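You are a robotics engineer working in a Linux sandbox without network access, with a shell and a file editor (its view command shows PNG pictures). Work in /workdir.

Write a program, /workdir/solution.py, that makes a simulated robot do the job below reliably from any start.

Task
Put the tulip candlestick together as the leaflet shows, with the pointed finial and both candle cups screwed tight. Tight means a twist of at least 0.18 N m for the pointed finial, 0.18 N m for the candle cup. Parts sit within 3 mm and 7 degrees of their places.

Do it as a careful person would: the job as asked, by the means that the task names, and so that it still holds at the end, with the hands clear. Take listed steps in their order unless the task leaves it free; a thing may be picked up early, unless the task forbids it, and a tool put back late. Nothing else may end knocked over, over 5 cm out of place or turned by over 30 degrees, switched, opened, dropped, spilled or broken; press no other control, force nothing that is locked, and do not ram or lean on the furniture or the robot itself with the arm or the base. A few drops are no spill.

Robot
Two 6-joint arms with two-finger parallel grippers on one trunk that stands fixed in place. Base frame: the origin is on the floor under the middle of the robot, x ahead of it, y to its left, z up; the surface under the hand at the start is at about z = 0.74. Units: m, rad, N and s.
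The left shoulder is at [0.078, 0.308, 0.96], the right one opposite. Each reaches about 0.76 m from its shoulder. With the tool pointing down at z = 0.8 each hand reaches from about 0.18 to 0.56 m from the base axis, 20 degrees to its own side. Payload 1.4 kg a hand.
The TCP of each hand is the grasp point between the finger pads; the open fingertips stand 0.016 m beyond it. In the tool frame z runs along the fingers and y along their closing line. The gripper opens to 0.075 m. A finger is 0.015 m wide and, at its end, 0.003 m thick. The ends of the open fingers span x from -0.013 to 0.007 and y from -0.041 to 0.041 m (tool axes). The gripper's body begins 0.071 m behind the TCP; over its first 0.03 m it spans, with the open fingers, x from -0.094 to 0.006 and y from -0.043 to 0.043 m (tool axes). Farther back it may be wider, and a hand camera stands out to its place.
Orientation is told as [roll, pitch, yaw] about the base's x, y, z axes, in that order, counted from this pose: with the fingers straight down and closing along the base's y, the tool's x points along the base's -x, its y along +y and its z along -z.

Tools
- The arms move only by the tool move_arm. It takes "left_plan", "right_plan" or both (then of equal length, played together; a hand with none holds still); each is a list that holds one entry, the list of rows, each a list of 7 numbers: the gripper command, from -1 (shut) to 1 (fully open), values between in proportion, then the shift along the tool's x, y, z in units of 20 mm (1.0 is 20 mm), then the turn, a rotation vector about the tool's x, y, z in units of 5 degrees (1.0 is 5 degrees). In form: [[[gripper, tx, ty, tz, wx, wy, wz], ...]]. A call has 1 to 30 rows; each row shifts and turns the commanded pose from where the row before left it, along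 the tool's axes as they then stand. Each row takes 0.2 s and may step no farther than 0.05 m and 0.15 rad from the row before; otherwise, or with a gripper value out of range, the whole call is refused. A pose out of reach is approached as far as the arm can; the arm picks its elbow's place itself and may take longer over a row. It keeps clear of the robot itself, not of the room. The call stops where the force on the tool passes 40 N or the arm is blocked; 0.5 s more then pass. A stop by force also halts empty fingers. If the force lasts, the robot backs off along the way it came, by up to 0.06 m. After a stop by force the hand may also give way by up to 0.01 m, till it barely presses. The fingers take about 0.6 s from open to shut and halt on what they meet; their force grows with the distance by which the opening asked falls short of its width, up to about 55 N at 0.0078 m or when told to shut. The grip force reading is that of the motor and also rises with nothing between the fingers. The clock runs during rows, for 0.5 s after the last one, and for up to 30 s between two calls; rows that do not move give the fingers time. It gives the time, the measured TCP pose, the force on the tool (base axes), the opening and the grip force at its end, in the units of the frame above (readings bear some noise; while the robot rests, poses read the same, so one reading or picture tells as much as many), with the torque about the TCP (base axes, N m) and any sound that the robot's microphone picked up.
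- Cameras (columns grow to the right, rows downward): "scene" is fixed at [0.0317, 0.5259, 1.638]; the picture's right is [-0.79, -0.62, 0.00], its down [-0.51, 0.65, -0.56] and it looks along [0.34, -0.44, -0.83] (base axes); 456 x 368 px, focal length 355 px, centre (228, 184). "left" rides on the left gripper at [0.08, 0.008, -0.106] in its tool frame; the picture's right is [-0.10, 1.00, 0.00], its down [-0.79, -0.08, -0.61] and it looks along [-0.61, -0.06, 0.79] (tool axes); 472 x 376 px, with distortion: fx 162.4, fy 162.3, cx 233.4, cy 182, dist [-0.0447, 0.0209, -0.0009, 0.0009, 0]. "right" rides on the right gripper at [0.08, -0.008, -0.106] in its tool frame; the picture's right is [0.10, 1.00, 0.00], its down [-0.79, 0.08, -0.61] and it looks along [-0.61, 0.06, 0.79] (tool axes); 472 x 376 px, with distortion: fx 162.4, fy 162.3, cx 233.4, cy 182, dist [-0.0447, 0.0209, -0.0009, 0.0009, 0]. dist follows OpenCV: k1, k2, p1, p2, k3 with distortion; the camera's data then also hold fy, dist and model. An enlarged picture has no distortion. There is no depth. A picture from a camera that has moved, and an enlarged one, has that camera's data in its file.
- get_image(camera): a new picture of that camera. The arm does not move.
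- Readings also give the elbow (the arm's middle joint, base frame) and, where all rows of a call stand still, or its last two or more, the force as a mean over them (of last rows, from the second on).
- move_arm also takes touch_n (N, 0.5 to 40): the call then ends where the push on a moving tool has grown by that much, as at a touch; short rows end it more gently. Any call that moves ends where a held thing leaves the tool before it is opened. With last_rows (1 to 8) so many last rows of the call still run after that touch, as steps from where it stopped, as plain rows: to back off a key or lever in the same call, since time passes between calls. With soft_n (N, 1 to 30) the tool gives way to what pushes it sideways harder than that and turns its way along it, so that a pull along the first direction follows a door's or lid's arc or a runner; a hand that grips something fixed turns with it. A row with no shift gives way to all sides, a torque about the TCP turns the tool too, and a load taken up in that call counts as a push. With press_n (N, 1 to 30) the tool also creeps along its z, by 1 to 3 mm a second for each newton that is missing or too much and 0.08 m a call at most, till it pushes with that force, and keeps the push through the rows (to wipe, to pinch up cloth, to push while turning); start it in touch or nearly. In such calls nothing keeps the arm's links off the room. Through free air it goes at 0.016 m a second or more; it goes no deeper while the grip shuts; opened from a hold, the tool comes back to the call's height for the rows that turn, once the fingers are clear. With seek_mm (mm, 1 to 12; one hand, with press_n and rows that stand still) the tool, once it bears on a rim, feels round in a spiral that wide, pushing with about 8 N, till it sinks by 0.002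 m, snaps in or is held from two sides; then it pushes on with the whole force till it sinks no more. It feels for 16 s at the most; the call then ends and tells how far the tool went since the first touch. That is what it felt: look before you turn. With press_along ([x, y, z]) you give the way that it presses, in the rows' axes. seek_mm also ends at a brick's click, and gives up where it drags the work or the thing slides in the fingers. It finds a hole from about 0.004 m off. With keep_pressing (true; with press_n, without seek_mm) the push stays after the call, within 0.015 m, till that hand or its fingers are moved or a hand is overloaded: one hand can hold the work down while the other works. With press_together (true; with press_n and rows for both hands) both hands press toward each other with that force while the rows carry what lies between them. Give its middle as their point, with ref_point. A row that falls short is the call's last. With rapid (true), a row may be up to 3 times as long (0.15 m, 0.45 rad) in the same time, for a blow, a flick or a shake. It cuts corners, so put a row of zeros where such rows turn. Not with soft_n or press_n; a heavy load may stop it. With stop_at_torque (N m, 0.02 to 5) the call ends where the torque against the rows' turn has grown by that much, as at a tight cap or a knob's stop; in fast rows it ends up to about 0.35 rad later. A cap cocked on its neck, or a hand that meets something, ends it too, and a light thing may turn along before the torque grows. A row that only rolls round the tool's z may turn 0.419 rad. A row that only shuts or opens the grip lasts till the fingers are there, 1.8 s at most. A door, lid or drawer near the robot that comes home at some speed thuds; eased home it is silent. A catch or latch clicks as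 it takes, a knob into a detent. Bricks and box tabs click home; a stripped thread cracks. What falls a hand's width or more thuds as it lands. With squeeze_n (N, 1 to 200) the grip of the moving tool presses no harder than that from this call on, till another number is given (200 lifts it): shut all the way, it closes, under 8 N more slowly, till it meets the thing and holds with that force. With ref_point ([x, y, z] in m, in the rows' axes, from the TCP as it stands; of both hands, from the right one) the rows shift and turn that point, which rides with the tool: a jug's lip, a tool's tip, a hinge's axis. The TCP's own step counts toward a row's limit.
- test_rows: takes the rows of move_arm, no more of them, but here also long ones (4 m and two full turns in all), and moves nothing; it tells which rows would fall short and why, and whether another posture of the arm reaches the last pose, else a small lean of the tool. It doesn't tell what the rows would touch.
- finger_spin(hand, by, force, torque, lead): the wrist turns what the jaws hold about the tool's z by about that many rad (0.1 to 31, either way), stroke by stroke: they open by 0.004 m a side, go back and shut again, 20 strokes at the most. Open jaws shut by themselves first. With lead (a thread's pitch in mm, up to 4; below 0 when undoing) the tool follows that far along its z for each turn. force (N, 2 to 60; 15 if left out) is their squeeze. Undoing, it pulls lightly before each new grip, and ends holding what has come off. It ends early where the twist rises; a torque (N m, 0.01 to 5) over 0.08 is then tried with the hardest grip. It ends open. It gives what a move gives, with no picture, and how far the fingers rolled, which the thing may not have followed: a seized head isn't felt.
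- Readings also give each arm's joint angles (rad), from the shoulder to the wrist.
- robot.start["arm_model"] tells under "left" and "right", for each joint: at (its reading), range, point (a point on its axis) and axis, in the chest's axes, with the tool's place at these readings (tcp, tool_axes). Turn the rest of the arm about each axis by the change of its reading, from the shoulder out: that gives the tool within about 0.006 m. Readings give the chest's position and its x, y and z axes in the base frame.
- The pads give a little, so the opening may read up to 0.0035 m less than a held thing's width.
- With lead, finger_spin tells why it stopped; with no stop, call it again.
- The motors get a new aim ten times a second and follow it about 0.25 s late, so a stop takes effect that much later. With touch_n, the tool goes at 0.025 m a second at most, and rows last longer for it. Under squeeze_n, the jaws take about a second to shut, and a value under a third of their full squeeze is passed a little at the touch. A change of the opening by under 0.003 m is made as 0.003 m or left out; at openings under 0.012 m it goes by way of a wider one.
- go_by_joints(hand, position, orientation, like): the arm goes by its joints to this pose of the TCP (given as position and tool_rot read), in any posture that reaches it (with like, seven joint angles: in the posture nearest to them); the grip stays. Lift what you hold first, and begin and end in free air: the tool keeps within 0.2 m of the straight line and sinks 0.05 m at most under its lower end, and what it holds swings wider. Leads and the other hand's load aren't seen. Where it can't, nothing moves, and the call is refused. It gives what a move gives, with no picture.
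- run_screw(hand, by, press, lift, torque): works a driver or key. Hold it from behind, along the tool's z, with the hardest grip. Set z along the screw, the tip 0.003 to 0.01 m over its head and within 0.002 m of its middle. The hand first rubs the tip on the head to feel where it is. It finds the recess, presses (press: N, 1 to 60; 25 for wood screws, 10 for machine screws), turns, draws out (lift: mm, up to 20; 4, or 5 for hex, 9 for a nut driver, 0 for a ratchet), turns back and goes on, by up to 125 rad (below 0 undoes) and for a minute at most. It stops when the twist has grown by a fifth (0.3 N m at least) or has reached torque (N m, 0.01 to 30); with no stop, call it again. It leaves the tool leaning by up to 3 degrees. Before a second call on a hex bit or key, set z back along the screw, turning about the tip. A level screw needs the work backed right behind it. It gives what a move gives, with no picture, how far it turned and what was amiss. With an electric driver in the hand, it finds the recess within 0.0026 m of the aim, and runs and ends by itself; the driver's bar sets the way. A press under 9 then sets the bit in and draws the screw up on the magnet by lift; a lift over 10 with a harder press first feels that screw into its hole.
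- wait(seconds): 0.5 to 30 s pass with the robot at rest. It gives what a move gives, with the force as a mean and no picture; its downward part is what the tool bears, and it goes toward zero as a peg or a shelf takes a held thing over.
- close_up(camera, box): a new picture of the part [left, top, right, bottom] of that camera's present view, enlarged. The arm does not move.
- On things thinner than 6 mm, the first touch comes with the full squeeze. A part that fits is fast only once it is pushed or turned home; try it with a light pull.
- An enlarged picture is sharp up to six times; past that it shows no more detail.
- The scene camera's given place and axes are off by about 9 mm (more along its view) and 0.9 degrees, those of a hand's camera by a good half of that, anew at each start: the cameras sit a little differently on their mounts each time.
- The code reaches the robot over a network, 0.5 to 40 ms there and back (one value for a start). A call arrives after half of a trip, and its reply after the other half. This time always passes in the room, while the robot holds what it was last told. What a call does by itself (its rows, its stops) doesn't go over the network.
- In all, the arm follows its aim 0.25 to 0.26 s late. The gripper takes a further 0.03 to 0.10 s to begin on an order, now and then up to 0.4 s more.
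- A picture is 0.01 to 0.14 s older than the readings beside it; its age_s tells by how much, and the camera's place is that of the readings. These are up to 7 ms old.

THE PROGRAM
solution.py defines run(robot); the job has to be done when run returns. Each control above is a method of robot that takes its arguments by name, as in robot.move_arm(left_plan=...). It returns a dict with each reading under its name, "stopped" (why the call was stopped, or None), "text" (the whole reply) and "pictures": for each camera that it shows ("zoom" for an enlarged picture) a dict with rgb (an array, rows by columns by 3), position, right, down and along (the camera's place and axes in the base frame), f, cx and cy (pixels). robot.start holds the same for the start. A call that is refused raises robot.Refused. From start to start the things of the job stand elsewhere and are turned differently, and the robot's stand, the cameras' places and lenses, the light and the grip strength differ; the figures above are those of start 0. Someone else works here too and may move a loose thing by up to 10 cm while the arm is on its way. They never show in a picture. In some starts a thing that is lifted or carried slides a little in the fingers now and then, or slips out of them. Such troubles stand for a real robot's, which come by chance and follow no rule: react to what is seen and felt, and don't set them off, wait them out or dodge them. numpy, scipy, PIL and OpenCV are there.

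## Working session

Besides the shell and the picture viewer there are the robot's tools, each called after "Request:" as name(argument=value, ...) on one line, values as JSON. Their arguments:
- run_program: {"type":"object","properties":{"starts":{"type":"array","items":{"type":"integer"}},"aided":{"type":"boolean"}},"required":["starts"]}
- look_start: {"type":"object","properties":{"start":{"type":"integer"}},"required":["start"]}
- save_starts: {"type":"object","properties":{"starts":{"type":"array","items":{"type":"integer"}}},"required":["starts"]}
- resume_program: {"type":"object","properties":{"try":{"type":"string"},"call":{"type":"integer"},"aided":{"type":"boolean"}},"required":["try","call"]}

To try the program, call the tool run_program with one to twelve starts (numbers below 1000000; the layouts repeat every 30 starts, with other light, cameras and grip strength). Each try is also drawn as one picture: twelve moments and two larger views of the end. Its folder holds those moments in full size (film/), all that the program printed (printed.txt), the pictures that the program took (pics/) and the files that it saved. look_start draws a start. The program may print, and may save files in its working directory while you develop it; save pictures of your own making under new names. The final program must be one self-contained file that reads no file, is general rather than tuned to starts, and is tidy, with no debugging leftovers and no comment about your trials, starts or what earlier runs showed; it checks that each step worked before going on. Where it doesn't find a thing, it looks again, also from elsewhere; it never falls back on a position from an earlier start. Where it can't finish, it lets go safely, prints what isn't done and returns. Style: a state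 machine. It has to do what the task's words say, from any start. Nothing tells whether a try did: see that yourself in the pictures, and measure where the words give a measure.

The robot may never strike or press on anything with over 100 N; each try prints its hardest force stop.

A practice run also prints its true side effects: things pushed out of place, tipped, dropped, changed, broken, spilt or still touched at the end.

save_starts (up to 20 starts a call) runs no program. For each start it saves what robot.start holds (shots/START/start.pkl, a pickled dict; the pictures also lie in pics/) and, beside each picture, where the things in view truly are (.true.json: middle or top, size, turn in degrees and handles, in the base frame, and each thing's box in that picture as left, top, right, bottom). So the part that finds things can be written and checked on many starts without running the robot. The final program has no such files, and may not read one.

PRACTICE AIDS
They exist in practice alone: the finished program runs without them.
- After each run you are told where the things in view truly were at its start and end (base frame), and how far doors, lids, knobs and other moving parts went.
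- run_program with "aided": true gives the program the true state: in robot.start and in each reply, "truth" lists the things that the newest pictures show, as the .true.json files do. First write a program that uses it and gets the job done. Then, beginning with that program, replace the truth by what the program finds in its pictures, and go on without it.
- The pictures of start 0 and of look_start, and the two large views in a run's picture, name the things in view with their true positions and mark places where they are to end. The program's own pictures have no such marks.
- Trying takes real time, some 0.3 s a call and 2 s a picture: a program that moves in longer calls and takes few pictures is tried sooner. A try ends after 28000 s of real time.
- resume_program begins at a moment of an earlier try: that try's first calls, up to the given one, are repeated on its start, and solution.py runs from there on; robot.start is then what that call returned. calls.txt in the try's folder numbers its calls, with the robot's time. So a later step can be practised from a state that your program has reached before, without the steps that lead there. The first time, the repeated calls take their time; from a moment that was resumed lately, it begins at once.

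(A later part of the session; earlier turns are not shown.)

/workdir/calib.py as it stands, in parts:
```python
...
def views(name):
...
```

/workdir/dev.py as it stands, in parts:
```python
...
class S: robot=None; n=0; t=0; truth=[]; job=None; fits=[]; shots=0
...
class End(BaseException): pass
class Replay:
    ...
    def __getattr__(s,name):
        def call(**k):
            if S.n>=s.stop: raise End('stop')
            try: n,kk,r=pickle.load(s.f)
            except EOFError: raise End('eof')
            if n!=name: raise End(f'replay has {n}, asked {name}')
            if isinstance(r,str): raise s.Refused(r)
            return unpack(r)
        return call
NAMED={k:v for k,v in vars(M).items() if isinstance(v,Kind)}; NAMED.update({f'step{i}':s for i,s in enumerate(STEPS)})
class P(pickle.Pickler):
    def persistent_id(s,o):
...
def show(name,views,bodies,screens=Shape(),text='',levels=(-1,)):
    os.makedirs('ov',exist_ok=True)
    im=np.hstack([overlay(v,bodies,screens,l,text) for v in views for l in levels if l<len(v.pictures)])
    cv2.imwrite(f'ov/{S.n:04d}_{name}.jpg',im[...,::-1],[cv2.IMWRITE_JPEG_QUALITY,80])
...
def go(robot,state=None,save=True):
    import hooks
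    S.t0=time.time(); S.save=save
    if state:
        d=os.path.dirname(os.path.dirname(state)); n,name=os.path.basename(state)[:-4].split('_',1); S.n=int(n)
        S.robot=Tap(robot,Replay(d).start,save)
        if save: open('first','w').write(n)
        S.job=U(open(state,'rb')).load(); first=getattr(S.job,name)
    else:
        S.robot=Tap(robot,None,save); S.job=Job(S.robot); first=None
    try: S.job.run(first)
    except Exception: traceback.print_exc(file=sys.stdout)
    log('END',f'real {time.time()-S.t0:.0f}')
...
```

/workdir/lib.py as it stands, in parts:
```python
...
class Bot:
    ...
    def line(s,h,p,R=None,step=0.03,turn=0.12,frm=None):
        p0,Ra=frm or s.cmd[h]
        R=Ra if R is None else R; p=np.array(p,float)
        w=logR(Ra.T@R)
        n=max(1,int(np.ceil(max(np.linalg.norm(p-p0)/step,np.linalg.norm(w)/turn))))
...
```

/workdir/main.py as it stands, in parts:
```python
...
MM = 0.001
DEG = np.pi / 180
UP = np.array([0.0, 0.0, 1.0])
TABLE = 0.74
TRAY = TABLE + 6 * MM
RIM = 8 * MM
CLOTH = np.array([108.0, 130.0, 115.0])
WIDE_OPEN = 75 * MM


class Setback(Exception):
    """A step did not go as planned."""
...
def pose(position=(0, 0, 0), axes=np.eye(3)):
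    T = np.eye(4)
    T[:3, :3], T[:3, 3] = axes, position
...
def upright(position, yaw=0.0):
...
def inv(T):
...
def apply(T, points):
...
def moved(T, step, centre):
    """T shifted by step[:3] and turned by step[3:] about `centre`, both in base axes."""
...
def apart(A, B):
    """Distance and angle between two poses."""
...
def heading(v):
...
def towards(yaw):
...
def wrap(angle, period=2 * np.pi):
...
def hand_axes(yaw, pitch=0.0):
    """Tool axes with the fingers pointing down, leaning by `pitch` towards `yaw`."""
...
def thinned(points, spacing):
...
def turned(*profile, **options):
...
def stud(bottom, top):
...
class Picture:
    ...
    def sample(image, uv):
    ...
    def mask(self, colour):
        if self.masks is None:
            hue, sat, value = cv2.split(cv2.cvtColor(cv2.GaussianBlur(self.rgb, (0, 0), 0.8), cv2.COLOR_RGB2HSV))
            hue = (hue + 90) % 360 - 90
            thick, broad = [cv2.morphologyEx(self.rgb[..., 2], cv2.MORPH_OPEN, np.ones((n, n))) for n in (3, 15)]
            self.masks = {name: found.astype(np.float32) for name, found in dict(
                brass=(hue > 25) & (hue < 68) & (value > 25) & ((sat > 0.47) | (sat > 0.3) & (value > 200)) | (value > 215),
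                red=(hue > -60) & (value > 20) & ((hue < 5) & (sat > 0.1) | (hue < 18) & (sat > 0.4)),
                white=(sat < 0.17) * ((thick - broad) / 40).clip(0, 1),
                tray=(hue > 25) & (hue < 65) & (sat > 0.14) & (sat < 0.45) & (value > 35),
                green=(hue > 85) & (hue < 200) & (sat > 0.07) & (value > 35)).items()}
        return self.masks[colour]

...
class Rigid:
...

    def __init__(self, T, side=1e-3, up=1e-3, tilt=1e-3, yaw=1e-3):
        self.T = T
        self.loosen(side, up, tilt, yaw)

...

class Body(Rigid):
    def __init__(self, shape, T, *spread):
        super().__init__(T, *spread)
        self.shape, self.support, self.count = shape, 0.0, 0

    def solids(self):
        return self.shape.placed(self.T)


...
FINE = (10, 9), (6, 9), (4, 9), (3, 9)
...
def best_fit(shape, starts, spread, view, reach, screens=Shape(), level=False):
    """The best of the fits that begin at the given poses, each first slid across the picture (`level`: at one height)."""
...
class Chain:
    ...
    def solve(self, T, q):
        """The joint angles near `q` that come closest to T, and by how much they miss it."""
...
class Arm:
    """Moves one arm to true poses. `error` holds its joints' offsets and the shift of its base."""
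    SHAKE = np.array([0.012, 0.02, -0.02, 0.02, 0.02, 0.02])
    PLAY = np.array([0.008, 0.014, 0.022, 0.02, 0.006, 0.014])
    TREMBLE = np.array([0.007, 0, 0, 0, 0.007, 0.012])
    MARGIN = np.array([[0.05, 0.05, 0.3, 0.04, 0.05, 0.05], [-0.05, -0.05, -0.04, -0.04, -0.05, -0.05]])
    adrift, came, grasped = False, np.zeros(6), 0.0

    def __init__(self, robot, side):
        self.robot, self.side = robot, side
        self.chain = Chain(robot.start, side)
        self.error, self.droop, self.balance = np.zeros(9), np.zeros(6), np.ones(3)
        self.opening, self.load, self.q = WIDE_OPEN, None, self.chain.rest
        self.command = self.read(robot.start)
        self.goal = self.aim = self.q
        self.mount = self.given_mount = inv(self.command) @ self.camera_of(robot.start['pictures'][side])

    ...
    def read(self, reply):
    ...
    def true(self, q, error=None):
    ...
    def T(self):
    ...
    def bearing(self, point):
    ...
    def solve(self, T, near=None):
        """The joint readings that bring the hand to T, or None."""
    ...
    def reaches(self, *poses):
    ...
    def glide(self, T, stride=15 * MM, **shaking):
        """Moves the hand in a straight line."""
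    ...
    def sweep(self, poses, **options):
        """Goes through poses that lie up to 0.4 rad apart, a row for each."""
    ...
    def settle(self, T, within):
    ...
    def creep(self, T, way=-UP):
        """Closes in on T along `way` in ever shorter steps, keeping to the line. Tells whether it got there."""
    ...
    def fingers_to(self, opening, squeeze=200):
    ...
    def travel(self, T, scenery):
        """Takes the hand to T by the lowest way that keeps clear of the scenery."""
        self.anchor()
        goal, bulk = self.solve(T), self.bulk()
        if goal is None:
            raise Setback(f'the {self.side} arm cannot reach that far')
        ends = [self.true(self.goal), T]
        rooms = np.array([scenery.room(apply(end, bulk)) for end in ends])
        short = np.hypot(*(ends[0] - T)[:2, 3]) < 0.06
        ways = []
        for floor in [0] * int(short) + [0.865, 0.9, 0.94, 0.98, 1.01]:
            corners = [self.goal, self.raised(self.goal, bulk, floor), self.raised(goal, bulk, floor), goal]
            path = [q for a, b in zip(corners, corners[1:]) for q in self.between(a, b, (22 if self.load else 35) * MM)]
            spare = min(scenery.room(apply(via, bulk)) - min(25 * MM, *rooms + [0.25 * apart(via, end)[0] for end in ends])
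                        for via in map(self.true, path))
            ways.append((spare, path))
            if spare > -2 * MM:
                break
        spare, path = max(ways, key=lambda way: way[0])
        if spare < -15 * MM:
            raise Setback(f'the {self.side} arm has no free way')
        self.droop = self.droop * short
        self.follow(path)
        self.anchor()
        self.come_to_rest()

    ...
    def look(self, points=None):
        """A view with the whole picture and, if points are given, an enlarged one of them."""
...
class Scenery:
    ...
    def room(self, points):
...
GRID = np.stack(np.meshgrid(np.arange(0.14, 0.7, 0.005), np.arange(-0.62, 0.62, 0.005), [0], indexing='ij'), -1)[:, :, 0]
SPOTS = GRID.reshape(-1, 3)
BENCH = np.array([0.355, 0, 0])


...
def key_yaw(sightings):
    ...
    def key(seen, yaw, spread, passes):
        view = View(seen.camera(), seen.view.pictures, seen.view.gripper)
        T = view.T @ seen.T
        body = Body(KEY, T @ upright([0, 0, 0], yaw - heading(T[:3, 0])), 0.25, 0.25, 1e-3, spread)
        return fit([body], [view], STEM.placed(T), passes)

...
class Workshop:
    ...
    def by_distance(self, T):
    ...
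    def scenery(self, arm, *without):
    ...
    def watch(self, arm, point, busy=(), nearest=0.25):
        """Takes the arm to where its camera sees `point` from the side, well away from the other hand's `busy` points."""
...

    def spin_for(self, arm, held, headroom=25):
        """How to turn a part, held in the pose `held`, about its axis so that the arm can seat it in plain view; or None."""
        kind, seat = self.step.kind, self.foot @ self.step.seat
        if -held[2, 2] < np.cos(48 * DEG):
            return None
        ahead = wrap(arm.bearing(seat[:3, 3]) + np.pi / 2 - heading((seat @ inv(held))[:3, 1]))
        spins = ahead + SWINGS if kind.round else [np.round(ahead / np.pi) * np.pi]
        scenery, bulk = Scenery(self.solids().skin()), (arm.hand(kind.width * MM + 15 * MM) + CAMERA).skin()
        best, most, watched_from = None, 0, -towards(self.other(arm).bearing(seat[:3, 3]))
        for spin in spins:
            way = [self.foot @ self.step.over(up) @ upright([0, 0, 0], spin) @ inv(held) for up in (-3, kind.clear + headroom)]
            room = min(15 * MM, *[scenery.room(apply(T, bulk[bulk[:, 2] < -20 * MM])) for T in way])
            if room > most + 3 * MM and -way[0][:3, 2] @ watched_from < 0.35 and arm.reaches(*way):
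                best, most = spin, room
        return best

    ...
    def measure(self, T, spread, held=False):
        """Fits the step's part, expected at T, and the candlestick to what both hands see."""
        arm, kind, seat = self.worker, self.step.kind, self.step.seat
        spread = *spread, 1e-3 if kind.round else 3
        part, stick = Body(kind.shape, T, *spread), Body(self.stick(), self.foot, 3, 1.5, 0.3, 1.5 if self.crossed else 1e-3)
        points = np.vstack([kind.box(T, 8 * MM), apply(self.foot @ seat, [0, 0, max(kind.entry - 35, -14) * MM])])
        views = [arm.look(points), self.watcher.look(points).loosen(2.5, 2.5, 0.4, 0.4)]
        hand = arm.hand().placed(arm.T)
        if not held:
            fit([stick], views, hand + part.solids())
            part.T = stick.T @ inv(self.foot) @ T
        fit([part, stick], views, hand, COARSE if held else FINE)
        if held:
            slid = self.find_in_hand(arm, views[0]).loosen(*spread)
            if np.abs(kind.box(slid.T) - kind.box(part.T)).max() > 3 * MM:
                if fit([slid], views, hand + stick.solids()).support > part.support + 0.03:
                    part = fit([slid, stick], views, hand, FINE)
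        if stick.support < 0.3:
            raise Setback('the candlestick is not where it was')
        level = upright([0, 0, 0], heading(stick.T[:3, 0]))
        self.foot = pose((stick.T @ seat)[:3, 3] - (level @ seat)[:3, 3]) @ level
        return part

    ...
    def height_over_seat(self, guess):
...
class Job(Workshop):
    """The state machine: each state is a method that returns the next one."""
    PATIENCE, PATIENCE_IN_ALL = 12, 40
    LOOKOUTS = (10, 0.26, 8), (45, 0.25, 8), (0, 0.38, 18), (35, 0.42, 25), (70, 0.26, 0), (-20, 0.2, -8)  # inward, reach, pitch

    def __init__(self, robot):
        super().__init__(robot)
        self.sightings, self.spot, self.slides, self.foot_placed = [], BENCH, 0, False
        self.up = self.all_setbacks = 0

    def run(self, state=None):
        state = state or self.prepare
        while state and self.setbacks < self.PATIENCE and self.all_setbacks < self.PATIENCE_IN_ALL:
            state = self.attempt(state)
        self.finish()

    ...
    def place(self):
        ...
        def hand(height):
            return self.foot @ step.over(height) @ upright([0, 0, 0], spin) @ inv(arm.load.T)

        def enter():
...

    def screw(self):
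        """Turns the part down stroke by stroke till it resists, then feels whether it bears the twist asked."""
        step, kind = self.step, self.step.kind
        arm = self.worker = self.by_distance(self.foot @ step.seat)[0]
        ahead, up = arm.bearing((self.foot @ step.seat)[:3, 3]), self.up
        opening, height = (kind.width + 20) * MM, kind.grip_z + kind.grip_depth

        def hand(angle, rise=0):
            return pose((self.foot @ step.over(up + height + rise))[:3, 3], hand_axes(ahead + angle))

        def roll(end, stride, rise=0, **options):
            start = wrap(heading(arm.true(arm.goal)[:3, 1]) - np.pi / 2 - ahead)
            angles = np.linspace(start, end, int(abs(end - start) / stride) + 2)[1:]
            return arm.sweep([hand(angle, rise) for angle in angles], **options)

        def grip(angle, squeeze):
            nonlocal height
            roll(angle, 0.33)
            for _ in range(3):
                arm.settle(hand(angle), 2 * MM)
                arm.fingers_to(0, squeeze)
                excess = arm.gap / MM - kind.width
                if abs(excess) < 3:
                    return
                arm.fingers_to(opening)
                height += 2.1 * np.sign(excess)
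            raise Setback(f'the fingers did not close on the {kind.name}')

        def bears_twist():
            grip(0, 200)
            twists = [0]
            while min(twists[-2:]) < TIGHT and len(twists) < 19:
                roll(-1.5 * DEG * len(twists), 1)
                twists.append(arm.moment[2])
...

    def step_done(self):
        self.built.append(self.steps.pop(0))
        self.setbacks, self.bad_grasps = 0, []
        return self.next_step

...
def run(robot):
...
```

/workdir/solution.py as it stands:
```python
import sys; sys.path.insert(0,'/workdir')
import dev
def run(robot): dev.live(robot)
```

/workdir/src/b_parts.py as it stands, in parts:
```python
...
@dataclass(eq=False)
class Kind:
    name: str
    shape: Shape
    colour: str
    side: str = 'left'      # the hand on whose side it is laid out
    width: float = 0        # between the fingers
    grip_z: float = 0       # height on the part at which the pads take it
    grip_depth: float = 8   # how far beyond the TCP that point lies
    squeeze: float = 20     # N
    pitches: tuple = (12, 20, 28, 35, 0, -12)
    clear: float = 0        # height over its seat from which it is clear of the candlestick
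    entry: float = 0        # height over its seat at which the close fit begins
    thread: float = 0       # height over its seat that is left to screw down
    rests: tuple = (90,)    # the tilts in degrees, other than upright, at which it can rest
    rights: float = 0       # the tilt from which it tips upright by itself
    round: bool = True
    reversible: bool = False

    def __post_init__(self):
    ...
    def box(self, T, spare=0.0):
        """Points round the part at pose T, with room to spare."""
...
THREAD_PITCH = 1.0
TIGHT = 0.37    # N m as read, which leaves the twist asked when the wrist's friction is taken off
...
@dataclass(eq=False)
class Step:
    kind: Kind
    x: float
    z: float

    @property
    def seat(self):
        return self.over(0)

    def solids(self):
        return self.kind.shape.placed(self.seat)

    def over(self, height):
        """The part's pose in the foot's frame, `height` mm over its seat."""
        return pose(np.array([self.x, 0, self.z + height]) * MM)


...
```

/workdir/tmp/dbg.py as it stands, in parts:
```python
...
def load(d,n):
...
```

View /workdir/runs/035_start65/film.png

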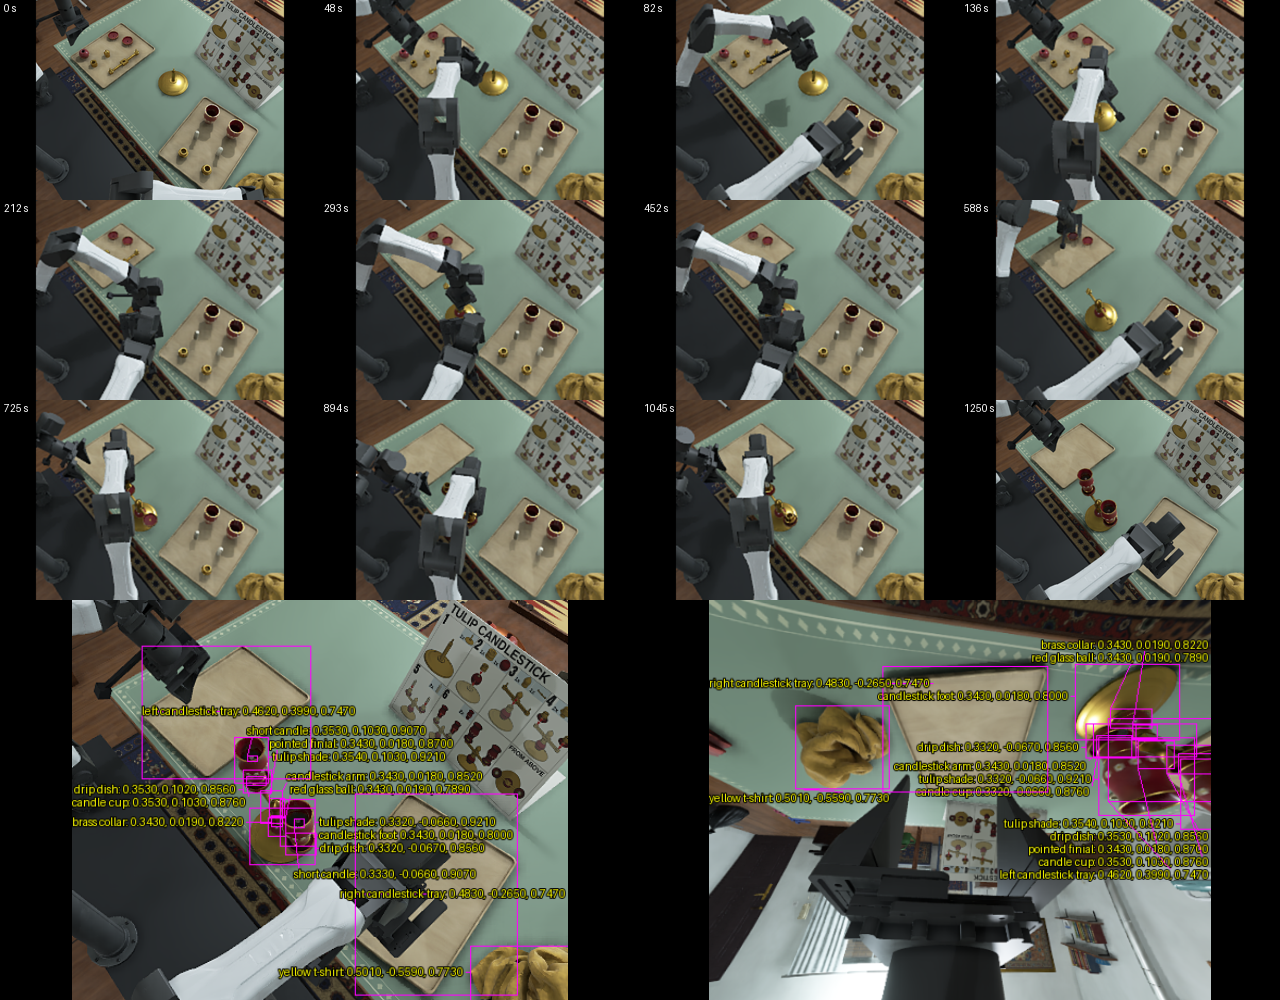

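```bash
cd /workdir && ls shots | tr '\n' ' '; ls shots/3 shots/3/pics; python3 - <<'E'
import cv2,numpy as np,glob
ims=[]
for s in range(30):
    f=glob.glob(f'/workdir/shots/{s}/pics/*scene.png')
    if not f: print('none',s); continue
    im=cv2.imread(f[0])[0:190,266:456]; im=cv2.resize(im,None,fx=1.5,fy=1.5,interpolation=cv2.INTER_CUBIC); cv2.putText(im,str(s),(3,20),0,0.7,(0,255,255),2); ims.append(im)
while len(ims)%6: ims.append(ims[0]*0)
cv2.imwrite('/workdir/tmp/leaflets.png',np.vstack([np.hstack(ims[i:i+6]) for i in range(0,len(ims),6)]))
E
```

```text
0 1 10 11 12 13 14 15 16 17 18 19 2 20 21 22 23 24 25 26 27 28 29 3 4 5 6 7 8 9 shots/3:
pics
start.pkl

shots/3/pics:
000_left.json
000_left.png
000_left.true.json
000_right.json
000_right.png
000_right.true.json
000_scene.json
000_scene.png
000_scene.true.json
```

View /workdir/tmp/leaflets.png

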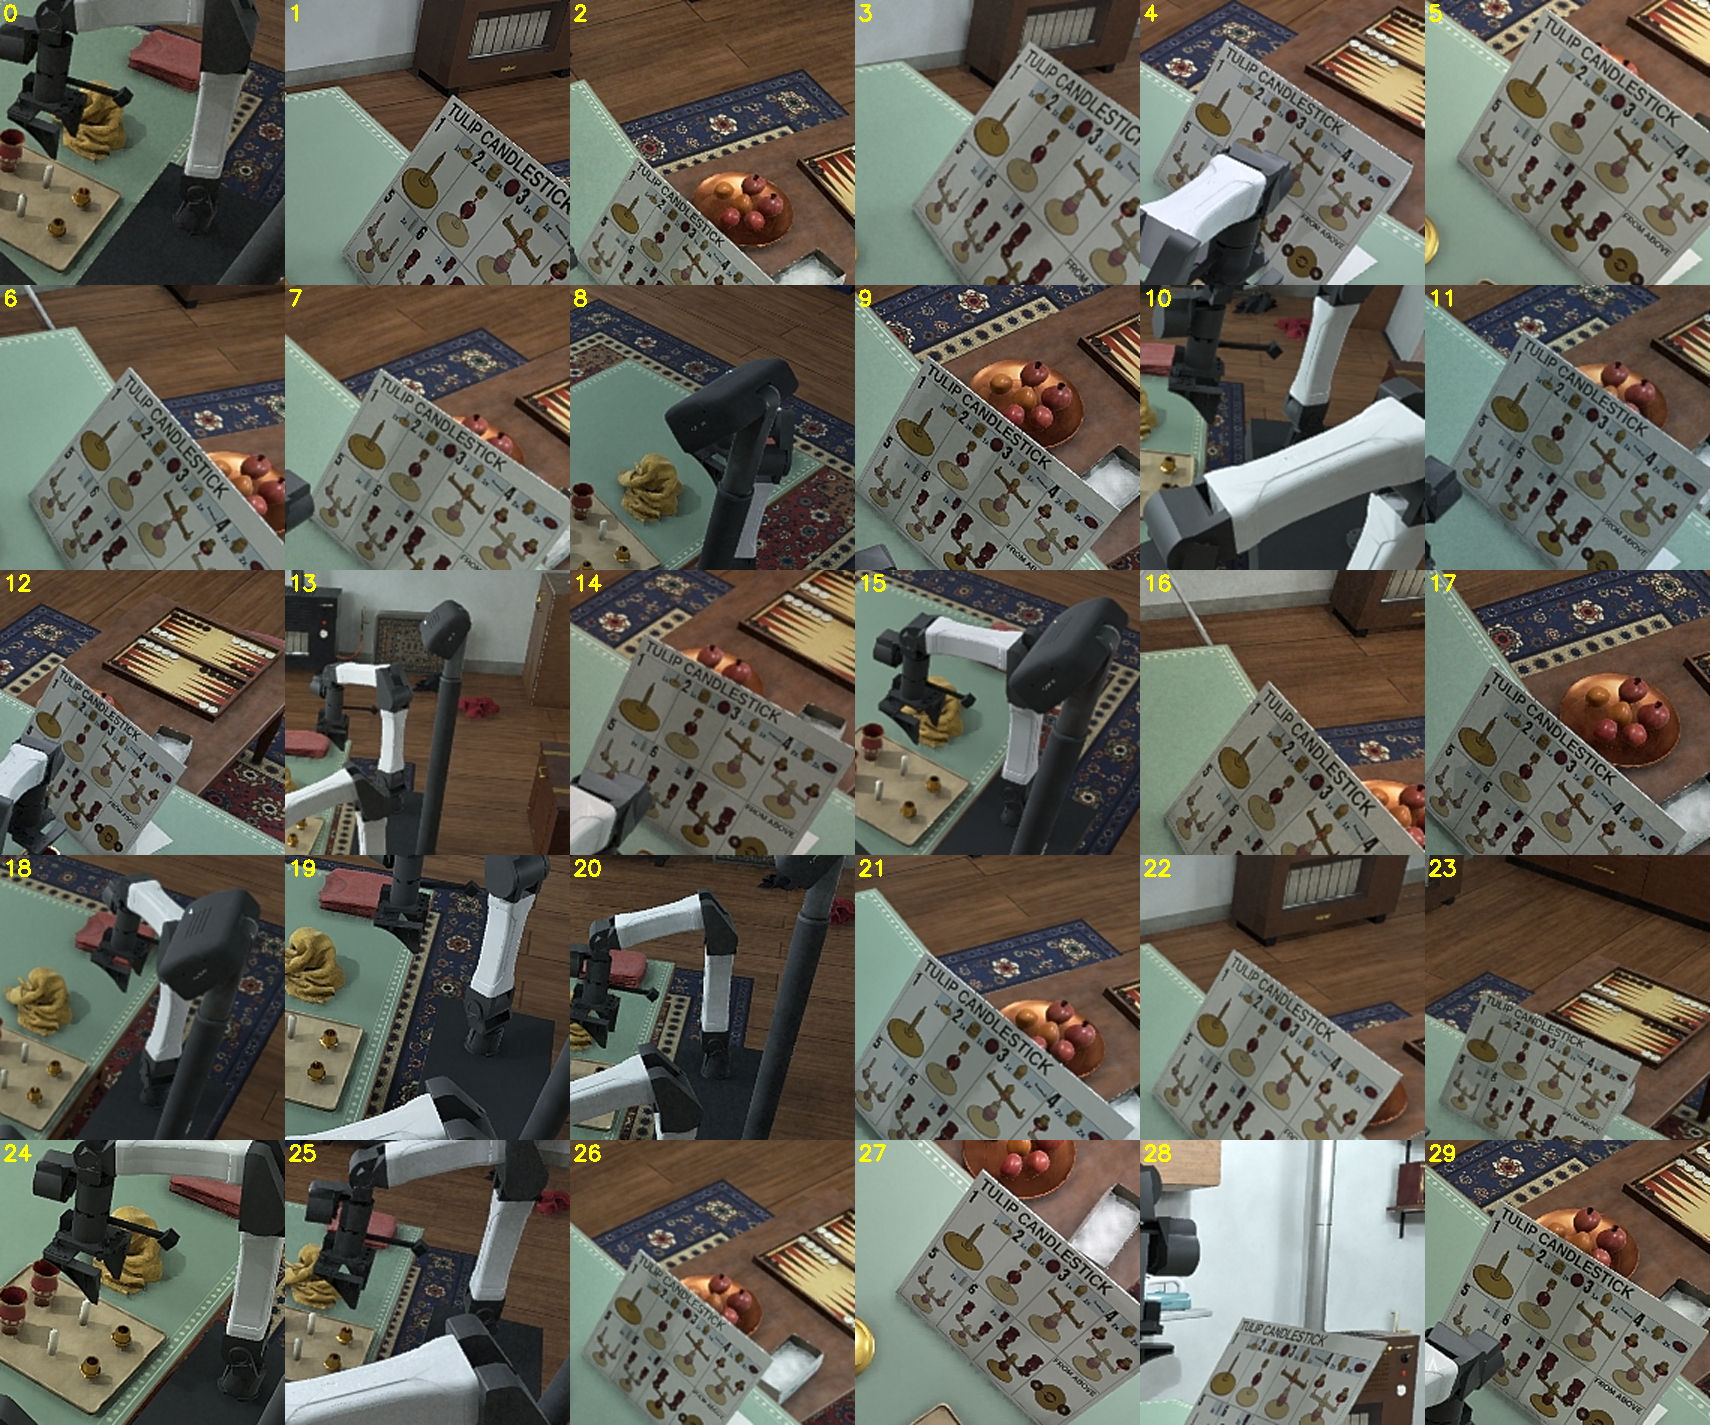

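```bash
cd /workdir && awk 'length>120{print FILENAME":"FNR": "length}' src/*.py | wc -l;  awk 'length>120{print FILENAME":"FNR":"length": "$0}' src/*.py; python3 -m pyflakes main.py 2>&1 | head; python3 -m pycodestyle --version
```

```text
33
src/a_head.py:148:125:         self.skin = thinned(np.vstack([rz[:, :1] * towards(a) + rz[:, 1:] * UP for a in np.arange(48) * np.pi / 24]), 6 * MM)
src/b_parts.py:57:121: STEM = turned((0, 1.3), (72, 1.3), (72, 7.3), (62, 12.1), (60.5, 12), (50, 18.2), (40, 21.8), (17.8, 24.3), (17.8, 25.3),
src/b_parts.py:70:121:             'red', width=51, grip_z=21, grip_depth=9, clear=93, entry=79, rests=(90, 75, 60), rights=20, reversible=True)
src/b_parts.py:84:128:            'brass', 'right', width=30.2, grip_z=31, grip_depth=9, clear=14, entry=14, thread=4, rests=(61, 107, 180), rights=15)
src/c_vision.py:43:124:                 brass=(hue > 25) & (hue < 68) & (value > 25) & ((sat > 0.47) | (sat > 0.3) & (value > 200)) | (value > 215),
src/c_vision.py:72:122:                 quality = cv2.GaussianBlur(cv2.dilate(strength ** 2 / (strength ** 2 + 16), np.ones((3, 3))), (0, 0), 1.2)
src/c_vision.py:206:122:     """The best of the fits that begin at the given poses, each first slid across the picture (`level`: at one height)."""
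src/d_arm.py:10:125:         self.rest, self.range, points, axes = [np.array(model[key])[self.JOINTS] for key in ('at', 'range', 'point', 'axis')]
src/d_arm.py:87:121:         q, miss = self.chain.solve(pose(-self.error[6:]) @ T, self.chain.rest if near is None else near + self.error[:6])
src/d_arm.py:167:129:         aims = np.vstack([path, *path[-1:].repeat(fade, 0)]) + np.outer(np.minimum(1, left / max(fade, 1)) * (-1) ** left, shake)
src/d_arm.py:245:127:         options = (self.solve(pose(lift - back * towards(self.bearing(T[:3, 3]))) @ T, q) for back in np.arange(0, 0.25, 0.02))
src/d_arm.py:261:123:             spare = min(scenery.room(apply(via, bulk)) - min(25 * MM, *rooms + [0.25 * apart(via, end)[0] for end in ends])
src/d_arm.py:321:121:         """The hand's pose for seeing `point` along `yaw`, `slope` down from level, `offset` beside the fingers' line."""
src/e_find.py:3:121: GRID = np.stack(np.meshgrid(np.arange(0.14, 0.7, 0.005), np.arange(-0.62, 0.62, 0.005), [0], indexing='ij'), -1)[:, :, 0]
src/e_find.py:27:127:     contrast = picture.mask(kind.colour) * unknown * cv2.blur(0.8 * picture.mask('green') + picture.mask('tray'), (size, size))
src/e_find.py:65:129:         starts, spread = [upright(spot, heading(T[:3, 0]) + yaw * DEG) for yaw in yaws], (6, 1.5, 0.7, 1e-3 if kind.round else 5)
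src/e_find.py:82:129:         found.append(GRID[cv2.distanceTransform(np.pad(bare, 1).astype(np.uint8), cv2.DIST_L2, 5)[1:-1, 1:-1] > 9] + height * UP)
src/e_find.py:91:123:     cloth, tray = [cv2.morphologyEx(picture.sample(picture.mask(colour) * free, uv), cv2.MORPH_OPEN, np.ones((5, 5))) > 0.5
src/e_find.py:155:124:     rough = max(np.arange(36) * 5 * DEG, key=lambda yaw: sum(key(seen, yaw, 1e-3, FINE[-1:]).support for seen in sightings))
src/f_shop.py:69:122:         """Takes the arm to where it sees `point` from about these angles (degrees). Tells whether there is room there."""
src/f_shop.py:79:122:         """Takes the arm to where its camera sees `point` from the side, well away from the other hand's `busy` points."""
src/f_shop.py:103:131:             body = best_fit(column, [pose(share * ray) @ T for share in np.arange(-0.15, 0.16, 0.05)], (15, 15, 4), close, 30 * MM)
src/f_shop.py:131:124:                 close = next((c for at, size, c in closes if np.linalg.norm(at - middle) + kind.size < size + 8 * MM), None)
src/f_shop.py:268:125:         """How to turn a part, held in the pose `held`, about its axis so that the arm can seat it in plain view; or None."""
src/f_shop.py:277:127:             way = [self.foot @ self.step.over(up) @ upright([0, 0, 0], spin) @ inv(held) for up in (-3, kind.clear + headroom)]
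src/f_shop.py:286:122:         starts = [moved(T, np.append(np.zeros(3), angle * DEG * hand[:3, 1]), hand[:3, 3]) for angle in range(-32, 33, 8)]
src/f_shop.py:293:125:         part, stick = Body(kind.shape, T, *spread), Body(self.stick(), self.foot, 3, 1.5, 0.3, 1.5 if self.crossed else 1e-3)
src/f_shop.py:341:124:         view = self.worker.look(np.vstack([kind.box(self.foot @ step.over(height), 12 * MM) for height in (0, kind.clear)]))
src/g_job.py:6:129:     LOOKOUTS = (10, 0.26, 8), (45, 0.25, 8), (0, 0.38, 18), (35, 0.42, 25), (70, 0.26, 0), (-20, 0.2, -8)  # inward, reach, pitch
src/g_job.py:40:128:         print('Not done: ' + ', '.join(step.kind.name for step in self.steps) if self.steps else 'The candlestick is complete.')
src/g_job.py:237:127:                      if all(arm.reaches(hand(share * half, -12), hand(share * half, 35)) for share in (-1.05, 0, 1.05))), None)
src/g_job.py:240:121:         busy = [apply(hand(angle, rise), arm.bulk(opening)) for angle in np.linspace(-half, half, 9) for rise in (0, 30)]
src/g_job.py:313:121:         stick = best_fit(self.stick(), starts, (4, 1.5, 0.3, 3 if self.crossed else 1e-3), views[0], 12 * MM, level=True)
python3.13: No module named pyflakes
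python3.13: No module named pycodestyle
```

```bash
cd /workdir && cp -r src tmp/src_035 && cp main.py tmp/main_035.py && python3 - <<'E'
def sub(f,a,b,n=1):
    f='src/'+f; s=open(f).read(); assert s.count(a)==n,(f,a,s.count(a)); open(f,'w').write(s.replace(a,b))
A,B,C,D,E,F,G='a_head.py b_parts.py c_vision.py d_arm.py e_find.py f_shop.py g_job.py'.split()
sub(A,'''        self.skin = thinned(np.vstack([rz[:, :1] * towards(a) + rz[:, 1:] * UP for a in np.arange(48) * np.pi / 24]), 6 * MM)
''','''        meridians = [rz[:, :1] * towards(angle) + rz[:, 1:] * UP for angle in np.arange(48) * np.pi / 24]
        self.skin = thinned(np.vstack(meridians), 6 * MM)
''')
sub(A,'''TABLE = 0.74
TRAY = TABLE + 6 * MM
RIM = 8 * MM
CLOTH = np.array([108.0, 130.0, 115.0])
WIDE_OPEN = 75 * MM
''','''TABLE = 0.74
TRAY = TABLE + 6 * MM   # height of the trays' floors
RIM = 8 * MM            # height of their rims over the floors
CLOTH = np.array([108.0, 130.0, 115.0])   # colour of the tablecloth in a balanced picture
WIDE_OPEN = 75 * MM
FIXED = 1e-3            # the uncertainty of something that a fit may not change
''')
sub(B,'''STEM = turned((0, 1.3), (72, 1.3), (72, 7.3), (62, 12.1), (60.5, 12), (50, 18.2), (40, 21.8), (17.8, 24.3), (17.8, 25.3),
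              (17.1, 27), (7.8, 27), (7.8, 94), (0, 94), lines=(4,), spacing=1.5) + stud(106.3, 120.7)''',
'''STEM = turned((0, 1.3), (72, 1.3), (72, 7.3), (62, 12.1), (60.5, 12), (50, 18.2), (40, 21.8), (17.8, 24.3),
              (17.8, 25.3), (17.1, 27), (7.8, 27), (7.8, 94), (0, 94), lines=(4,), spacing=1.5) + stud(106.3, 120.7)''')
sub(B,"""clear=93, entry=79, rests=(90, 75, 60), rights=20, reversible=True)""","""clear=93, entry=79,
            rests=(90, 75, 60), rights=20, reversible=True)""")
sub(B,"""clear=14, entry=14, thread=4, rests=(61, 107, 180), rights=15)""","""clear=14, entry=14, thread=4,
           rests=(61, 107, 180), rights=15)""")
sub(B,'''    colour: str
''','''    colour: str             # one of a picture's masks
''')
sub(B,'''    pitches: tuple = (12, 20, 28, 35, 0, -12)
''','''    pitches: tuple = (12, 20, 28, 35, 0, -12)   # of the hand that takes it, the handiest first
''')
sub(B,'''class Kind:
''','''class Kind:
    """A kind of part: its shape, how it is taken and how it goes on."""
''')
sub(B,'''class Step:
    kind''','''class Step:
    """A step of the leaflet: a part and its seat in the foot's frame."""
    kind''')
sub(C,'''            self.masks = {name: found.astype(np.float32) for name, found in dict(
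                brass=(hue > 25) & (hue < 68) & (value > 25) & ((sat > 0.47) | (sat > 0.3) & (value > 200)) | (value > 215),
''','''            shiny = (sat > 0.47) | (sat > 0.3) & (value > 200)
            self.masks = {name: found.astype(np.float32) for name, found in dict(
                brass=(hue > 25) & (hue < 68) & (value > 25) & shiny | (value > 215),
''')
sub(C,'''                quality = cv2.GaussianBlur(cv2.dilate(strength ** 2 / (strength ** 2 + 16), np.ones((3, 3))), (0, 0), 1.2)
''','''                quality = cv2.dilate(strength ** 2 / (strength ** 2 + 16), np.ones((3, 3)))
                quality = cv2.GaussianBlur(quality, (0, 0), 1.2)
''')
sub(C,'''"""The best of the fits that begin at the given poses, each first slid across the picture (`level`: at one height)."""''',
'''"""The best of the fits from the given poses, each first slid across the picture (`level`: at one height)."""''')
sub(C,"side=1e-3, up=1e-3, tilt=1e-3, yaw=1e-3","side=FIXED, up=FIXED, tilt=FIXED, yaw=FIXED",2)
sub(C,'''class Body(Rigid):
''','''class Body(Rigid):
    """A shape to be fitted. After a fit, `support` is the share of its visible edges that the pictures show."""

''')
sub(C,"        self.shape, self.support, self.count = shape, 0.0, 0\n","        self.shape, self.support, self.count, self.score = shape, 0.0, 0, 0.0\n")
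sub(D,'''        self.rest, self.range, points, axes = [np.array(model[key])[self.JOINTS] for key in ('at', 'range', 'point', 'axis')]
''','''        self.rest, self.range, points, axes = [np.array(model[key])[self.JOINTS]
                                               for key in ('at', 'range', 'point', 'axis')]
''')
sub(D,'''    SHAKE = np.array([0.012, 0.02, -0.02, 0.02, 0.02, 0.02])
    PLAY = np.array([0.008, 0.014, 0.022, 0.02, 0.006, 0.014])
    TREMBLE = np.array([0.007, 0, 0, 0, 0.007, 0.012])
    MARGIN = np.array([[0.05, 0.05, 0.3, 0.04, 0.05, 0.05], [-0.05, -0.05, -0.04, -0.04, -0.05, -0.05]])
    adrift, came, grasped = False, np.zeros(6), 0.0
''','''    SHAKE = np.array([0.012, 0.02, -0.02, 0.02, 0.02, 0.02])     # rad, to ease a part into a close fit
    TREMBLE = np.array([0.007, 0, 0, 0, 0.007, 0.012])           # rad, to free the joints that bear no weight
    PLAY = np.array([0.008, 0.014, 0.022, 0.02, 0.006, 0.014])   # rad, by which friction holds each joint back
    MARGIN = np.array([[0.05, 0.05, 0.3, 0.04, 0.05, 0.05], [-0.05, -0.05, -0.04, -0.04, -0.05, -0.05]])
''')
sub(D,'''        self.opening, self.load, self.q = WIDE_OPEN, None, self.chain.rest
        self.command = self.read(robot.start)
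        self.goal = self.aim = self.q
''','''        self.opening, self.load, self.grasped = WIDE_OPEN, None, 0.0
        self.q, self.came, self.adrift = self.chain.rest, np.zeros(6), False
        self.command = self.read(robot.start)
        self.goal = self.aim = self.q   # where the joints should be, and where they are sent to get there
''')
sub(D,'''        q, miss = self.chain.solve(pose(-self.error[6:]) @ T, self.chain.rest if near is None else near + self.error[:6])
''','''        first = self.chain.rest if near is None else near + self.error[:6]
        q, miss = self.chain.solve(pose(-self.error[6:]) @ T, first)
''')
sub(D,'''        aims = np.vstack([path, *path[-1:].repeat(fade, 0)]) + np.outer(np.minimum(1, left / max(fade, 1)) * (-1) ** left, shake)
''','''        swings = np.minimum(1, left / max(fade, 1)) * (-1) ** left
        aims = np.vstack([path, *path[-1:].repeat(fade, 0)]) + np.outer(swings, shake)
''')
sub(D,'''        options = (self.solve(pose(lift - back * towards(self.bearing(T[:3, 3]))) @ T, q) for back in np.arange(0, 0.25, 0.02))
''','''        outward = towards(self.bearing(T[:3, 3]))
        options = (self.solve(pose(lift - back * outward) @ T, q) for back in np.arange(0, 0.25, 0.02))
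''')
sub(D,'''        ways = []
        for floor in''','''
        def spare_at(via):
            """Room beyond what is needed, which is less near the ends of the way."""
            needed = min(25 * MM, *rooms + [0.25 * apart(via, end)[0] for end in ends])
            return scenery.room(apply(via, bulk)) - needed

        ways = []
        for floor in''')
sub(D,'''            spare = min(scenery.room(apply(via, bulk)) - min(25 * MM, *rooms + [0.25 * apart(via, end)[0] for end in ends])
                        for via in map(self.true, path))
''','''            spare = min(spare_at(self.true(q)) for q in path)
''')
sub(D,'''"""The hand's pose for seeing `point` along `yaw`, `slope` down from level, `offset` beside the fingers' line."""''',
'''"""The hand's pose for seeing `point` along `yaw`, `slope` down from level, `offset` off the fingers' line."""''')
sub(E,'''GRID = np.stack(np.meshgrid(np.arange(0.14, 0.7, 0.005), np.arange(-0.62, 0.62, 0.005), [0], indexing='ij'), -1)[:, :, 0]
''','''GRID = np.array([[(x, y, 0) for y in np.arange(-0.62, 0.62, 0.005)] for x in np.arange(0.14, 0.7, 0.005)])
''')
sub(E,"BENCH = np.array([0.355, 0, 0])\n","BENCH = np.array([0.355, 0, 0])   # where both hands reach all of the candlestick from above\n")
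sub(E,'''    contrast = picture.mask(kind.colour) * unknown * cv2.blur(0.8 * picture.mask('green') + picture.mask('tray'), (size, size))
''','''    on_table = cv2.blur(0.8 * picture.mask('green') + picture.mask('tray'), (size, size))
    contrast = picture.mask(kind.colour) * unknown * on_table
''')
sub(E,'''        starts, spread = [upright(spot, heading(T[:3, 0]) + yaw * DEG) for yaw in yaws], (6, 1.5, 0.7, 1e-3 if kind.round else 5)
''','''        starts = [upright(spot, heading(T[:3, 0]) + yaw * DEG) for yaw in yaws]
        spread = 6, 1.5, 0.7, FIXED if kind.round else 5
''')
sub(E,'''        found.append(GRID[cv2.distanceTransform(np.pad(bare, 1).astype(np.uint8), cv2.DIST_L2, 5)[1:-1, 1:-1] > 9] + height * UP)
''','''        room = cv2.distanceTransform(np.pad(bare, 1).astype(np.uint8), cv2.DIST_L2, 5)[1:-1, 1:-1]
        found.append(GRID[room > 9] + height * UP)
''')
sub(E,'''    cloth, tray = [cv2.morphologyEx(picture.sample(picture.mask(colour) * free, uv), cv2.MORPH_OPEN, np.ones((5, 5))) > 0.5
                   for colour in ('green', 'tray')]
''','''    plans = [picture.sample(picture.mask(colour) * free, uv) for colour in ('green', 'tray')]
    cloth, tray = [cv2.morphologyEx(plan, cv2.MORPH_OPEN, np.ones((5, 5))) > 0.5 for plan in plans]
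''')
sub(E,'''    rough = max(np.arange(36) * 5 * DEG, key=lambda yaw: sum(key(seen, yaw, 1e-3, FINE[-1:]).support for seen in sightings))
''','''    rough = max(np.arange(36) * 5 * DEG,
                key=lambda yaw: sum(key(seen, yaw, FIXED, FINE[-1:]).support for seen in sightings))
''')
sub(E,"0.25, 0.25, 1e-3, spread)","0.25, 0.25, FIXED, spread)")
sub(F,'''"""Takes the arm to where it sees `point` from about these angles (degrees). Tells whether there is room there."""''',
'''"""Takes the arm to where it sees `point` from about these angles (degrees). Tells whether there is room."""''')
sub(F,'''"""Takes the arm to where its camera sees `point` from the side, well away from the other hand's `busy` points."""''',
'''"""Takes the arm to where it sees `point` from the side, well away from the other hand's `busy` points."""''')
sub(F,'''            body = best_fit(column, [pose(share * ray) @ T for share in np.arange(-0.15, 0.16, 0.05)], (15, 15, 4), close, 30 * MM)
''','''            starts = [pose(share * ray) @ T for share in np.arange(-0.15, 0.16, 0.05)]
            body = best_fit(column, starts, (15, 15, 4), close, 30 * MM)
''')
sub(F,'''                close = next((c for at, size, c in closes if np.linalg.norm(at - middle) + kind.size < size + 8 * MM), None)
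''','''                close = next((taken for at, size, taken in closes
                              if np.linalg.norm(at - middle) + kind.size < size + 8 * MM), None)
''')
sub(F,'''"""How to turn a part, held in the pose `held`, about its axis so that the arm can seat it in plain view; or None."""''',
'''"""How to turn a part, held in the pose `held`, so that the arm can seat it in plain view; or None."""''')
sub(F,'''            way = [self.foot @ self.step.over(up) @ upright([0, 0, 0], spin) @ inv(held) for up in (-3, kind.clear + headroom)]
''','''            way = [self.hand_over(up, spin, held) for up in (-3, kind.clear + headroom)]
''')
sub(F,'''    def spin_for(self''','''    def hand_over(self, height, spin, held):
        """The hand's pose that brings a part, held in the pose `held`, to `height` mm over its seat."""
        return self.foot @ self.step.over(height) @ upright([0, 0, 0], spin) @ inv(held)

    def spin_for(self''')
sub(F,'''        starts = [moved(T, np.append(np.zeros(3), angle * DEG * hand[:3, 1]), hand[:3, 3]) for angle in range(-32, 33, 8)]
''','''        starts = [moved(T, np.append(np.zeros(3), angle * DEG * hand[:3, 1]), hand[:3, 3])
                  for angle in range(-32, 33, 8)]
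''')
sub(F,'''        spread = *spread, 1e-3 if kind.round else 3
        part, stick = Body(kind.shape, T, *spread), Body(self.stick(), self.foot, 3, 1.5, 0.3, 1.5 if self.crossed else 1e-3)
''','''        spread = *spread, FIXED if kind.round else 3
        part = Body(kind.shape, T, *spread)
        stick = Body(self.stick(), self.foot, 3, 1.5, 0.3, 1.5 if self.crossed else FIXED)
''')
sub(F,'''        view = self.worker.look(np.vstack([kind.box(self.foot @ step.over(height), 12 * MM) for height in (0, kind.clear)]))
''','''        view = self.worker.look(np.vstack([kind.box(self.foot @ step.over(up), 12 * MM) for up in (0, kind.clear)]))
''')
sub(G,'''    LOOKOUTS = (10, 0.26, 8), (45, 0.25, 8), (0, 0.38, 18), (35, 0.42, 25), (70, 0.26, 0), (-20, 0.2, -8)  # inward, reach, pitch
''','''    # Places to search from: the arm's turn towards the middle, its reach and the hand's pitch.
    LOOKOUTS = (10, 0.26, 8), (45, 0.25, 8), (0, 0.38, 18), (35, 0.42, 25), (70, 0.26, 0), (-20, 0.2, -8)
''')
sub(G,'''    PATIENCE, PATIENCE_IN_ALL = 12, 40
''','''    PATIENCE, PATIENCE_IN_ALL = 12, 40   # setbacks in one step, and in the whole job
''')
sub(G,'''    def run(self, state=None):
        state = state or self.prepare
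''','''    def run(self):
        state = self.prepare
''')
sub(G,'''        print('Not done: ' + ', '.join(step.kind.name for step in self.steps) if self.steps else 'The candlestick is complete.')
''','''        left = ', '.join(step.kind.name for step in self.steps)
        print(f'Not done: {left}.' if left else 'The candlestick is complete.')
''')
sub(G,"3 if self.crossed else 1e-3), views[0], 12 * MM, level=True)","3 if self.crossed else FIXED), views[0], 12 * MM,\n                         level=True)")
sub(G,"            return self.foot @ step.over(height) @ upright([0, 0, 0], spin) @ inv(arm.load.T)\n","            return self.hand_over(height, spin, arm.load.T)\n")
s=open('src/g_job.py').read()
i=s.index('    def screw(self):'); j=s.index('    def step_done')
s=s[:i]+'''    def screw(self):
        """Turns the part down stroke by stroke till it resists, then feels whether it bears the twist asked."""
        step, kind = self.step, self.step.kind
        arm = self.worker = self.by_distance(self.foot @ step.seat)[0]
        spanner = Spanner(self, self.up)
        half = spanner.half_stroke()
        self.watch(self.watcher, (self.foot @ step.over(10))[:3, 3], spanner.swept(half))
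        arm.opening = spanner.opening
        arm.travel(spanner.hand(half, 30), self.scenery(arm))
        arm.creep(spanner.hand(half))
        for stroke in range(int(1.4 * kind.thread * np.pi / half) + 4):
            if stroke % 3 == 0:
                spanner.up = self.height_over_seat(spanner.up)
            idle = stroke >= 3 and spanner.up > kind.thread - 0.6
            if idle and stroke % 3 == 0:  # the thread has not caught: a turn back sets the part square on it
                spanner.stroke(-half, half, 0.22, 0, 0.3)
            if spanner.stroke(half, -half, 0.22 if spanner.up > 1.2 else 0.16, -8 * idle, 0.2):
                spanner.up = max(0, spanner.up - THREAD_PITCH * half / np.pi)
                continue
            spanner.up = self.height_over_seat(spanner.up)
            if spanner.up < 1.5 and spanner.tighten():
                arm.glide(spanner.hand(0, 30))
                return self.step_done
        raise Setback(f'the {kind.name} does not come tight')

'''+s[j:]
open('src/g_job.py','w').write(s)
s=open('src/f_shop.py').read().rstrip('\n')+'''


class Spanner:
    """The working hand as it screws the step's part on from above. The part stands `up` mm over its seat."""

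    def __init__(self, shop, up):
        self.shop, self.arm, self.kind, self.up = shop, shop.worker, shop.step.kind, up
        self.ahead = self.arm.bearing((shop.foot @ shop.step.seat)[:3, 3])
        self.opening, self.height = (self.kind.width + 20) * MM, self.kind.grip_z + self.kind.grip_depth

    def hand(self, angle, rise=0):
        over = self.shop.foot @ self.shop.step.over(self.up + self.height + rise)
        return pose(over[:3, 3], hand_axes(self.ahead + angle))

    def half_stroke(self):
        """How far the hand can roll either way."""
        for half in np.array([102, 90, 75, 60, 45]) * DEG:
            if self.arm.reaches(*[self.hand(share * half, rise) for share in (-1.05, 0, 1.05) for rise in (-12, 35)]):
                return half
        raise Setback(f'the {self.kind.name} is out of reach for screwing')

    def swept(self, half):
        bulk = self.arm.bulk(self.opening)
        return [apply(self.hand(angle, rise), bulk) for angle in np.linspace(-half, half, 9) for rise in (0, 30)]

    def roll(self, end, stride, rise=0, **options):
        start = wrap(heading(self.arm.true(self.arm.goal)[:3, 1]) - np.pi / 2 - self.ahead)
        angles = np.linspace(start, end, int(abs(end - start) / stride) + 2)[1:]
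        return self.arm.sweep([self.hand(angle, rise) for angle in angles], **options)

    def grip(self, angle, squeeze):
        """Closes on the part, higher or lower if the fingers meet it at another width."""
        self.roll(angle, 0.33)
        for _ in range(3):
            self.arm.settle(self.hand(angle), 2 * MM)
            self.arm.fingers_to(0, squeeze)
            excess = self.arm.gap / MM - self.kind.width
            if abs(excess) < 3:
                return
            self.arm.fingers_to(self.opening)
            self.height += 2.1 * np.sign(excess)
        raise Setback(f'the fingers did not close on the {self.kind.name}')

    def stroke(self, start, end, stride, rise, torque):
        """Grips, rolls and lets go. Tells whether the part turned all the way with less than that torque."""
        self.grip(start, 28)
        free = self.roll(end, stride, rise, stop_at_torque=torque)
        self.arm.fingers_to(self.opening)
        return free

    def tighten(self):
        """Turns on in small steps with the hardest grip. Tells whether the part came to bear the twist asked."""
        self.grip(0, 200)
        twists = [0]
        while min(twists[-2:]) < TIGHT and len(twists) < 19:
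            self.roll(-1.5 * DEG * len(twists), 1)
            twists.append(self.arm.moment[2])
        self.arm.fingers_to(self.opening)  # at once: any turn back would slacken the part
        return min(twists[-2:]) >= TIGHT
'''
open('src/f_shop.py','w').write(s)
s=open('dev.py').read()
s=s.replace("    try: S.job.run(first)\n","""    if first:
        def once(): del S.job.prepare; return first
        S.job.prepare=once
    try: S.job.run()
""")
s=s.replace("""            if n!=name: raise End(f'replay has {n}, asked {name}')
""","""            if n!=name: raise End(f'replay has {n}, asked {name}')
            if os.environ.get('SAME'):
                assert kk.keys()==k.keys(),(kk.keys(),k.keys())
                for key in k:
                    if k[key]!=kk[key] and (np.shape(k[key])!=np.shape(kk[key]) or np.abs(np.subtract(k[key],kk[key])).max()>1e-3): raise End(f'differs {key} {S.n}')
""")
open('dev.py','w').write(s)
E
./build.sh; awk 'length>120{print FILENAME":"FNR":"length": "$0}' src/*.py; grep -n '1e-3' main.py
(SAME=1 OMP_NUM_THREADS=1 python3 dev.py runs/035_start65 > tmp/r65.txt 2>&1 &  SAME=1 OMP_NUM_THREADS=1 python3 dev.py runs/035_start62 > tmp/r62.txt 2>&1; wait); tail -n 3 tmp/r65.txt tmp/r62.txt
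```

```text
24:FIXED = 1e-3            # the uncertainty of something that a fit may not change
462:        return points[..., :2] / np.maximum(points[..., 2:], 1e-3) * self.f + self.centre
==> tmp/r65.txt <==
[1225 1238s] == finish  real 94
The candlestick is complete.
[1229 1250s] END real 94

==> tmp/r62.txt <==
[1188 1150s] == finish  real 95
The candlestick is complete.
[1192 1161s] END real 95
```

```bash
cd /workdir && cp main.py solution.py && sed -n 520,530p runs/035_start65/calls.txt | cut -c1-400; ls runs/035_start65/pics | tail -8; du -sh runs; df -h /workdir | tail -1
```

```text
520 493.3 s move_arm
521 493.3 s get_image
522 493.4 s close_up
523 493.4 s get_image
524 493.4 s close_up
525 494.9 s move_arm
526 496.0 s move_arm
527 497.5 s move_arm
528 498.2 s move_arm
529 498.9 s move_arm
530 499.6 s move_arm
992_right.json
992_right.png
993_zoom.json
993_zoom.png
994_left.json
994_left.png
995_zoom.json
995_zoom.png
11G	runs
/dev/vda        252G   13G   69G  16% /
```

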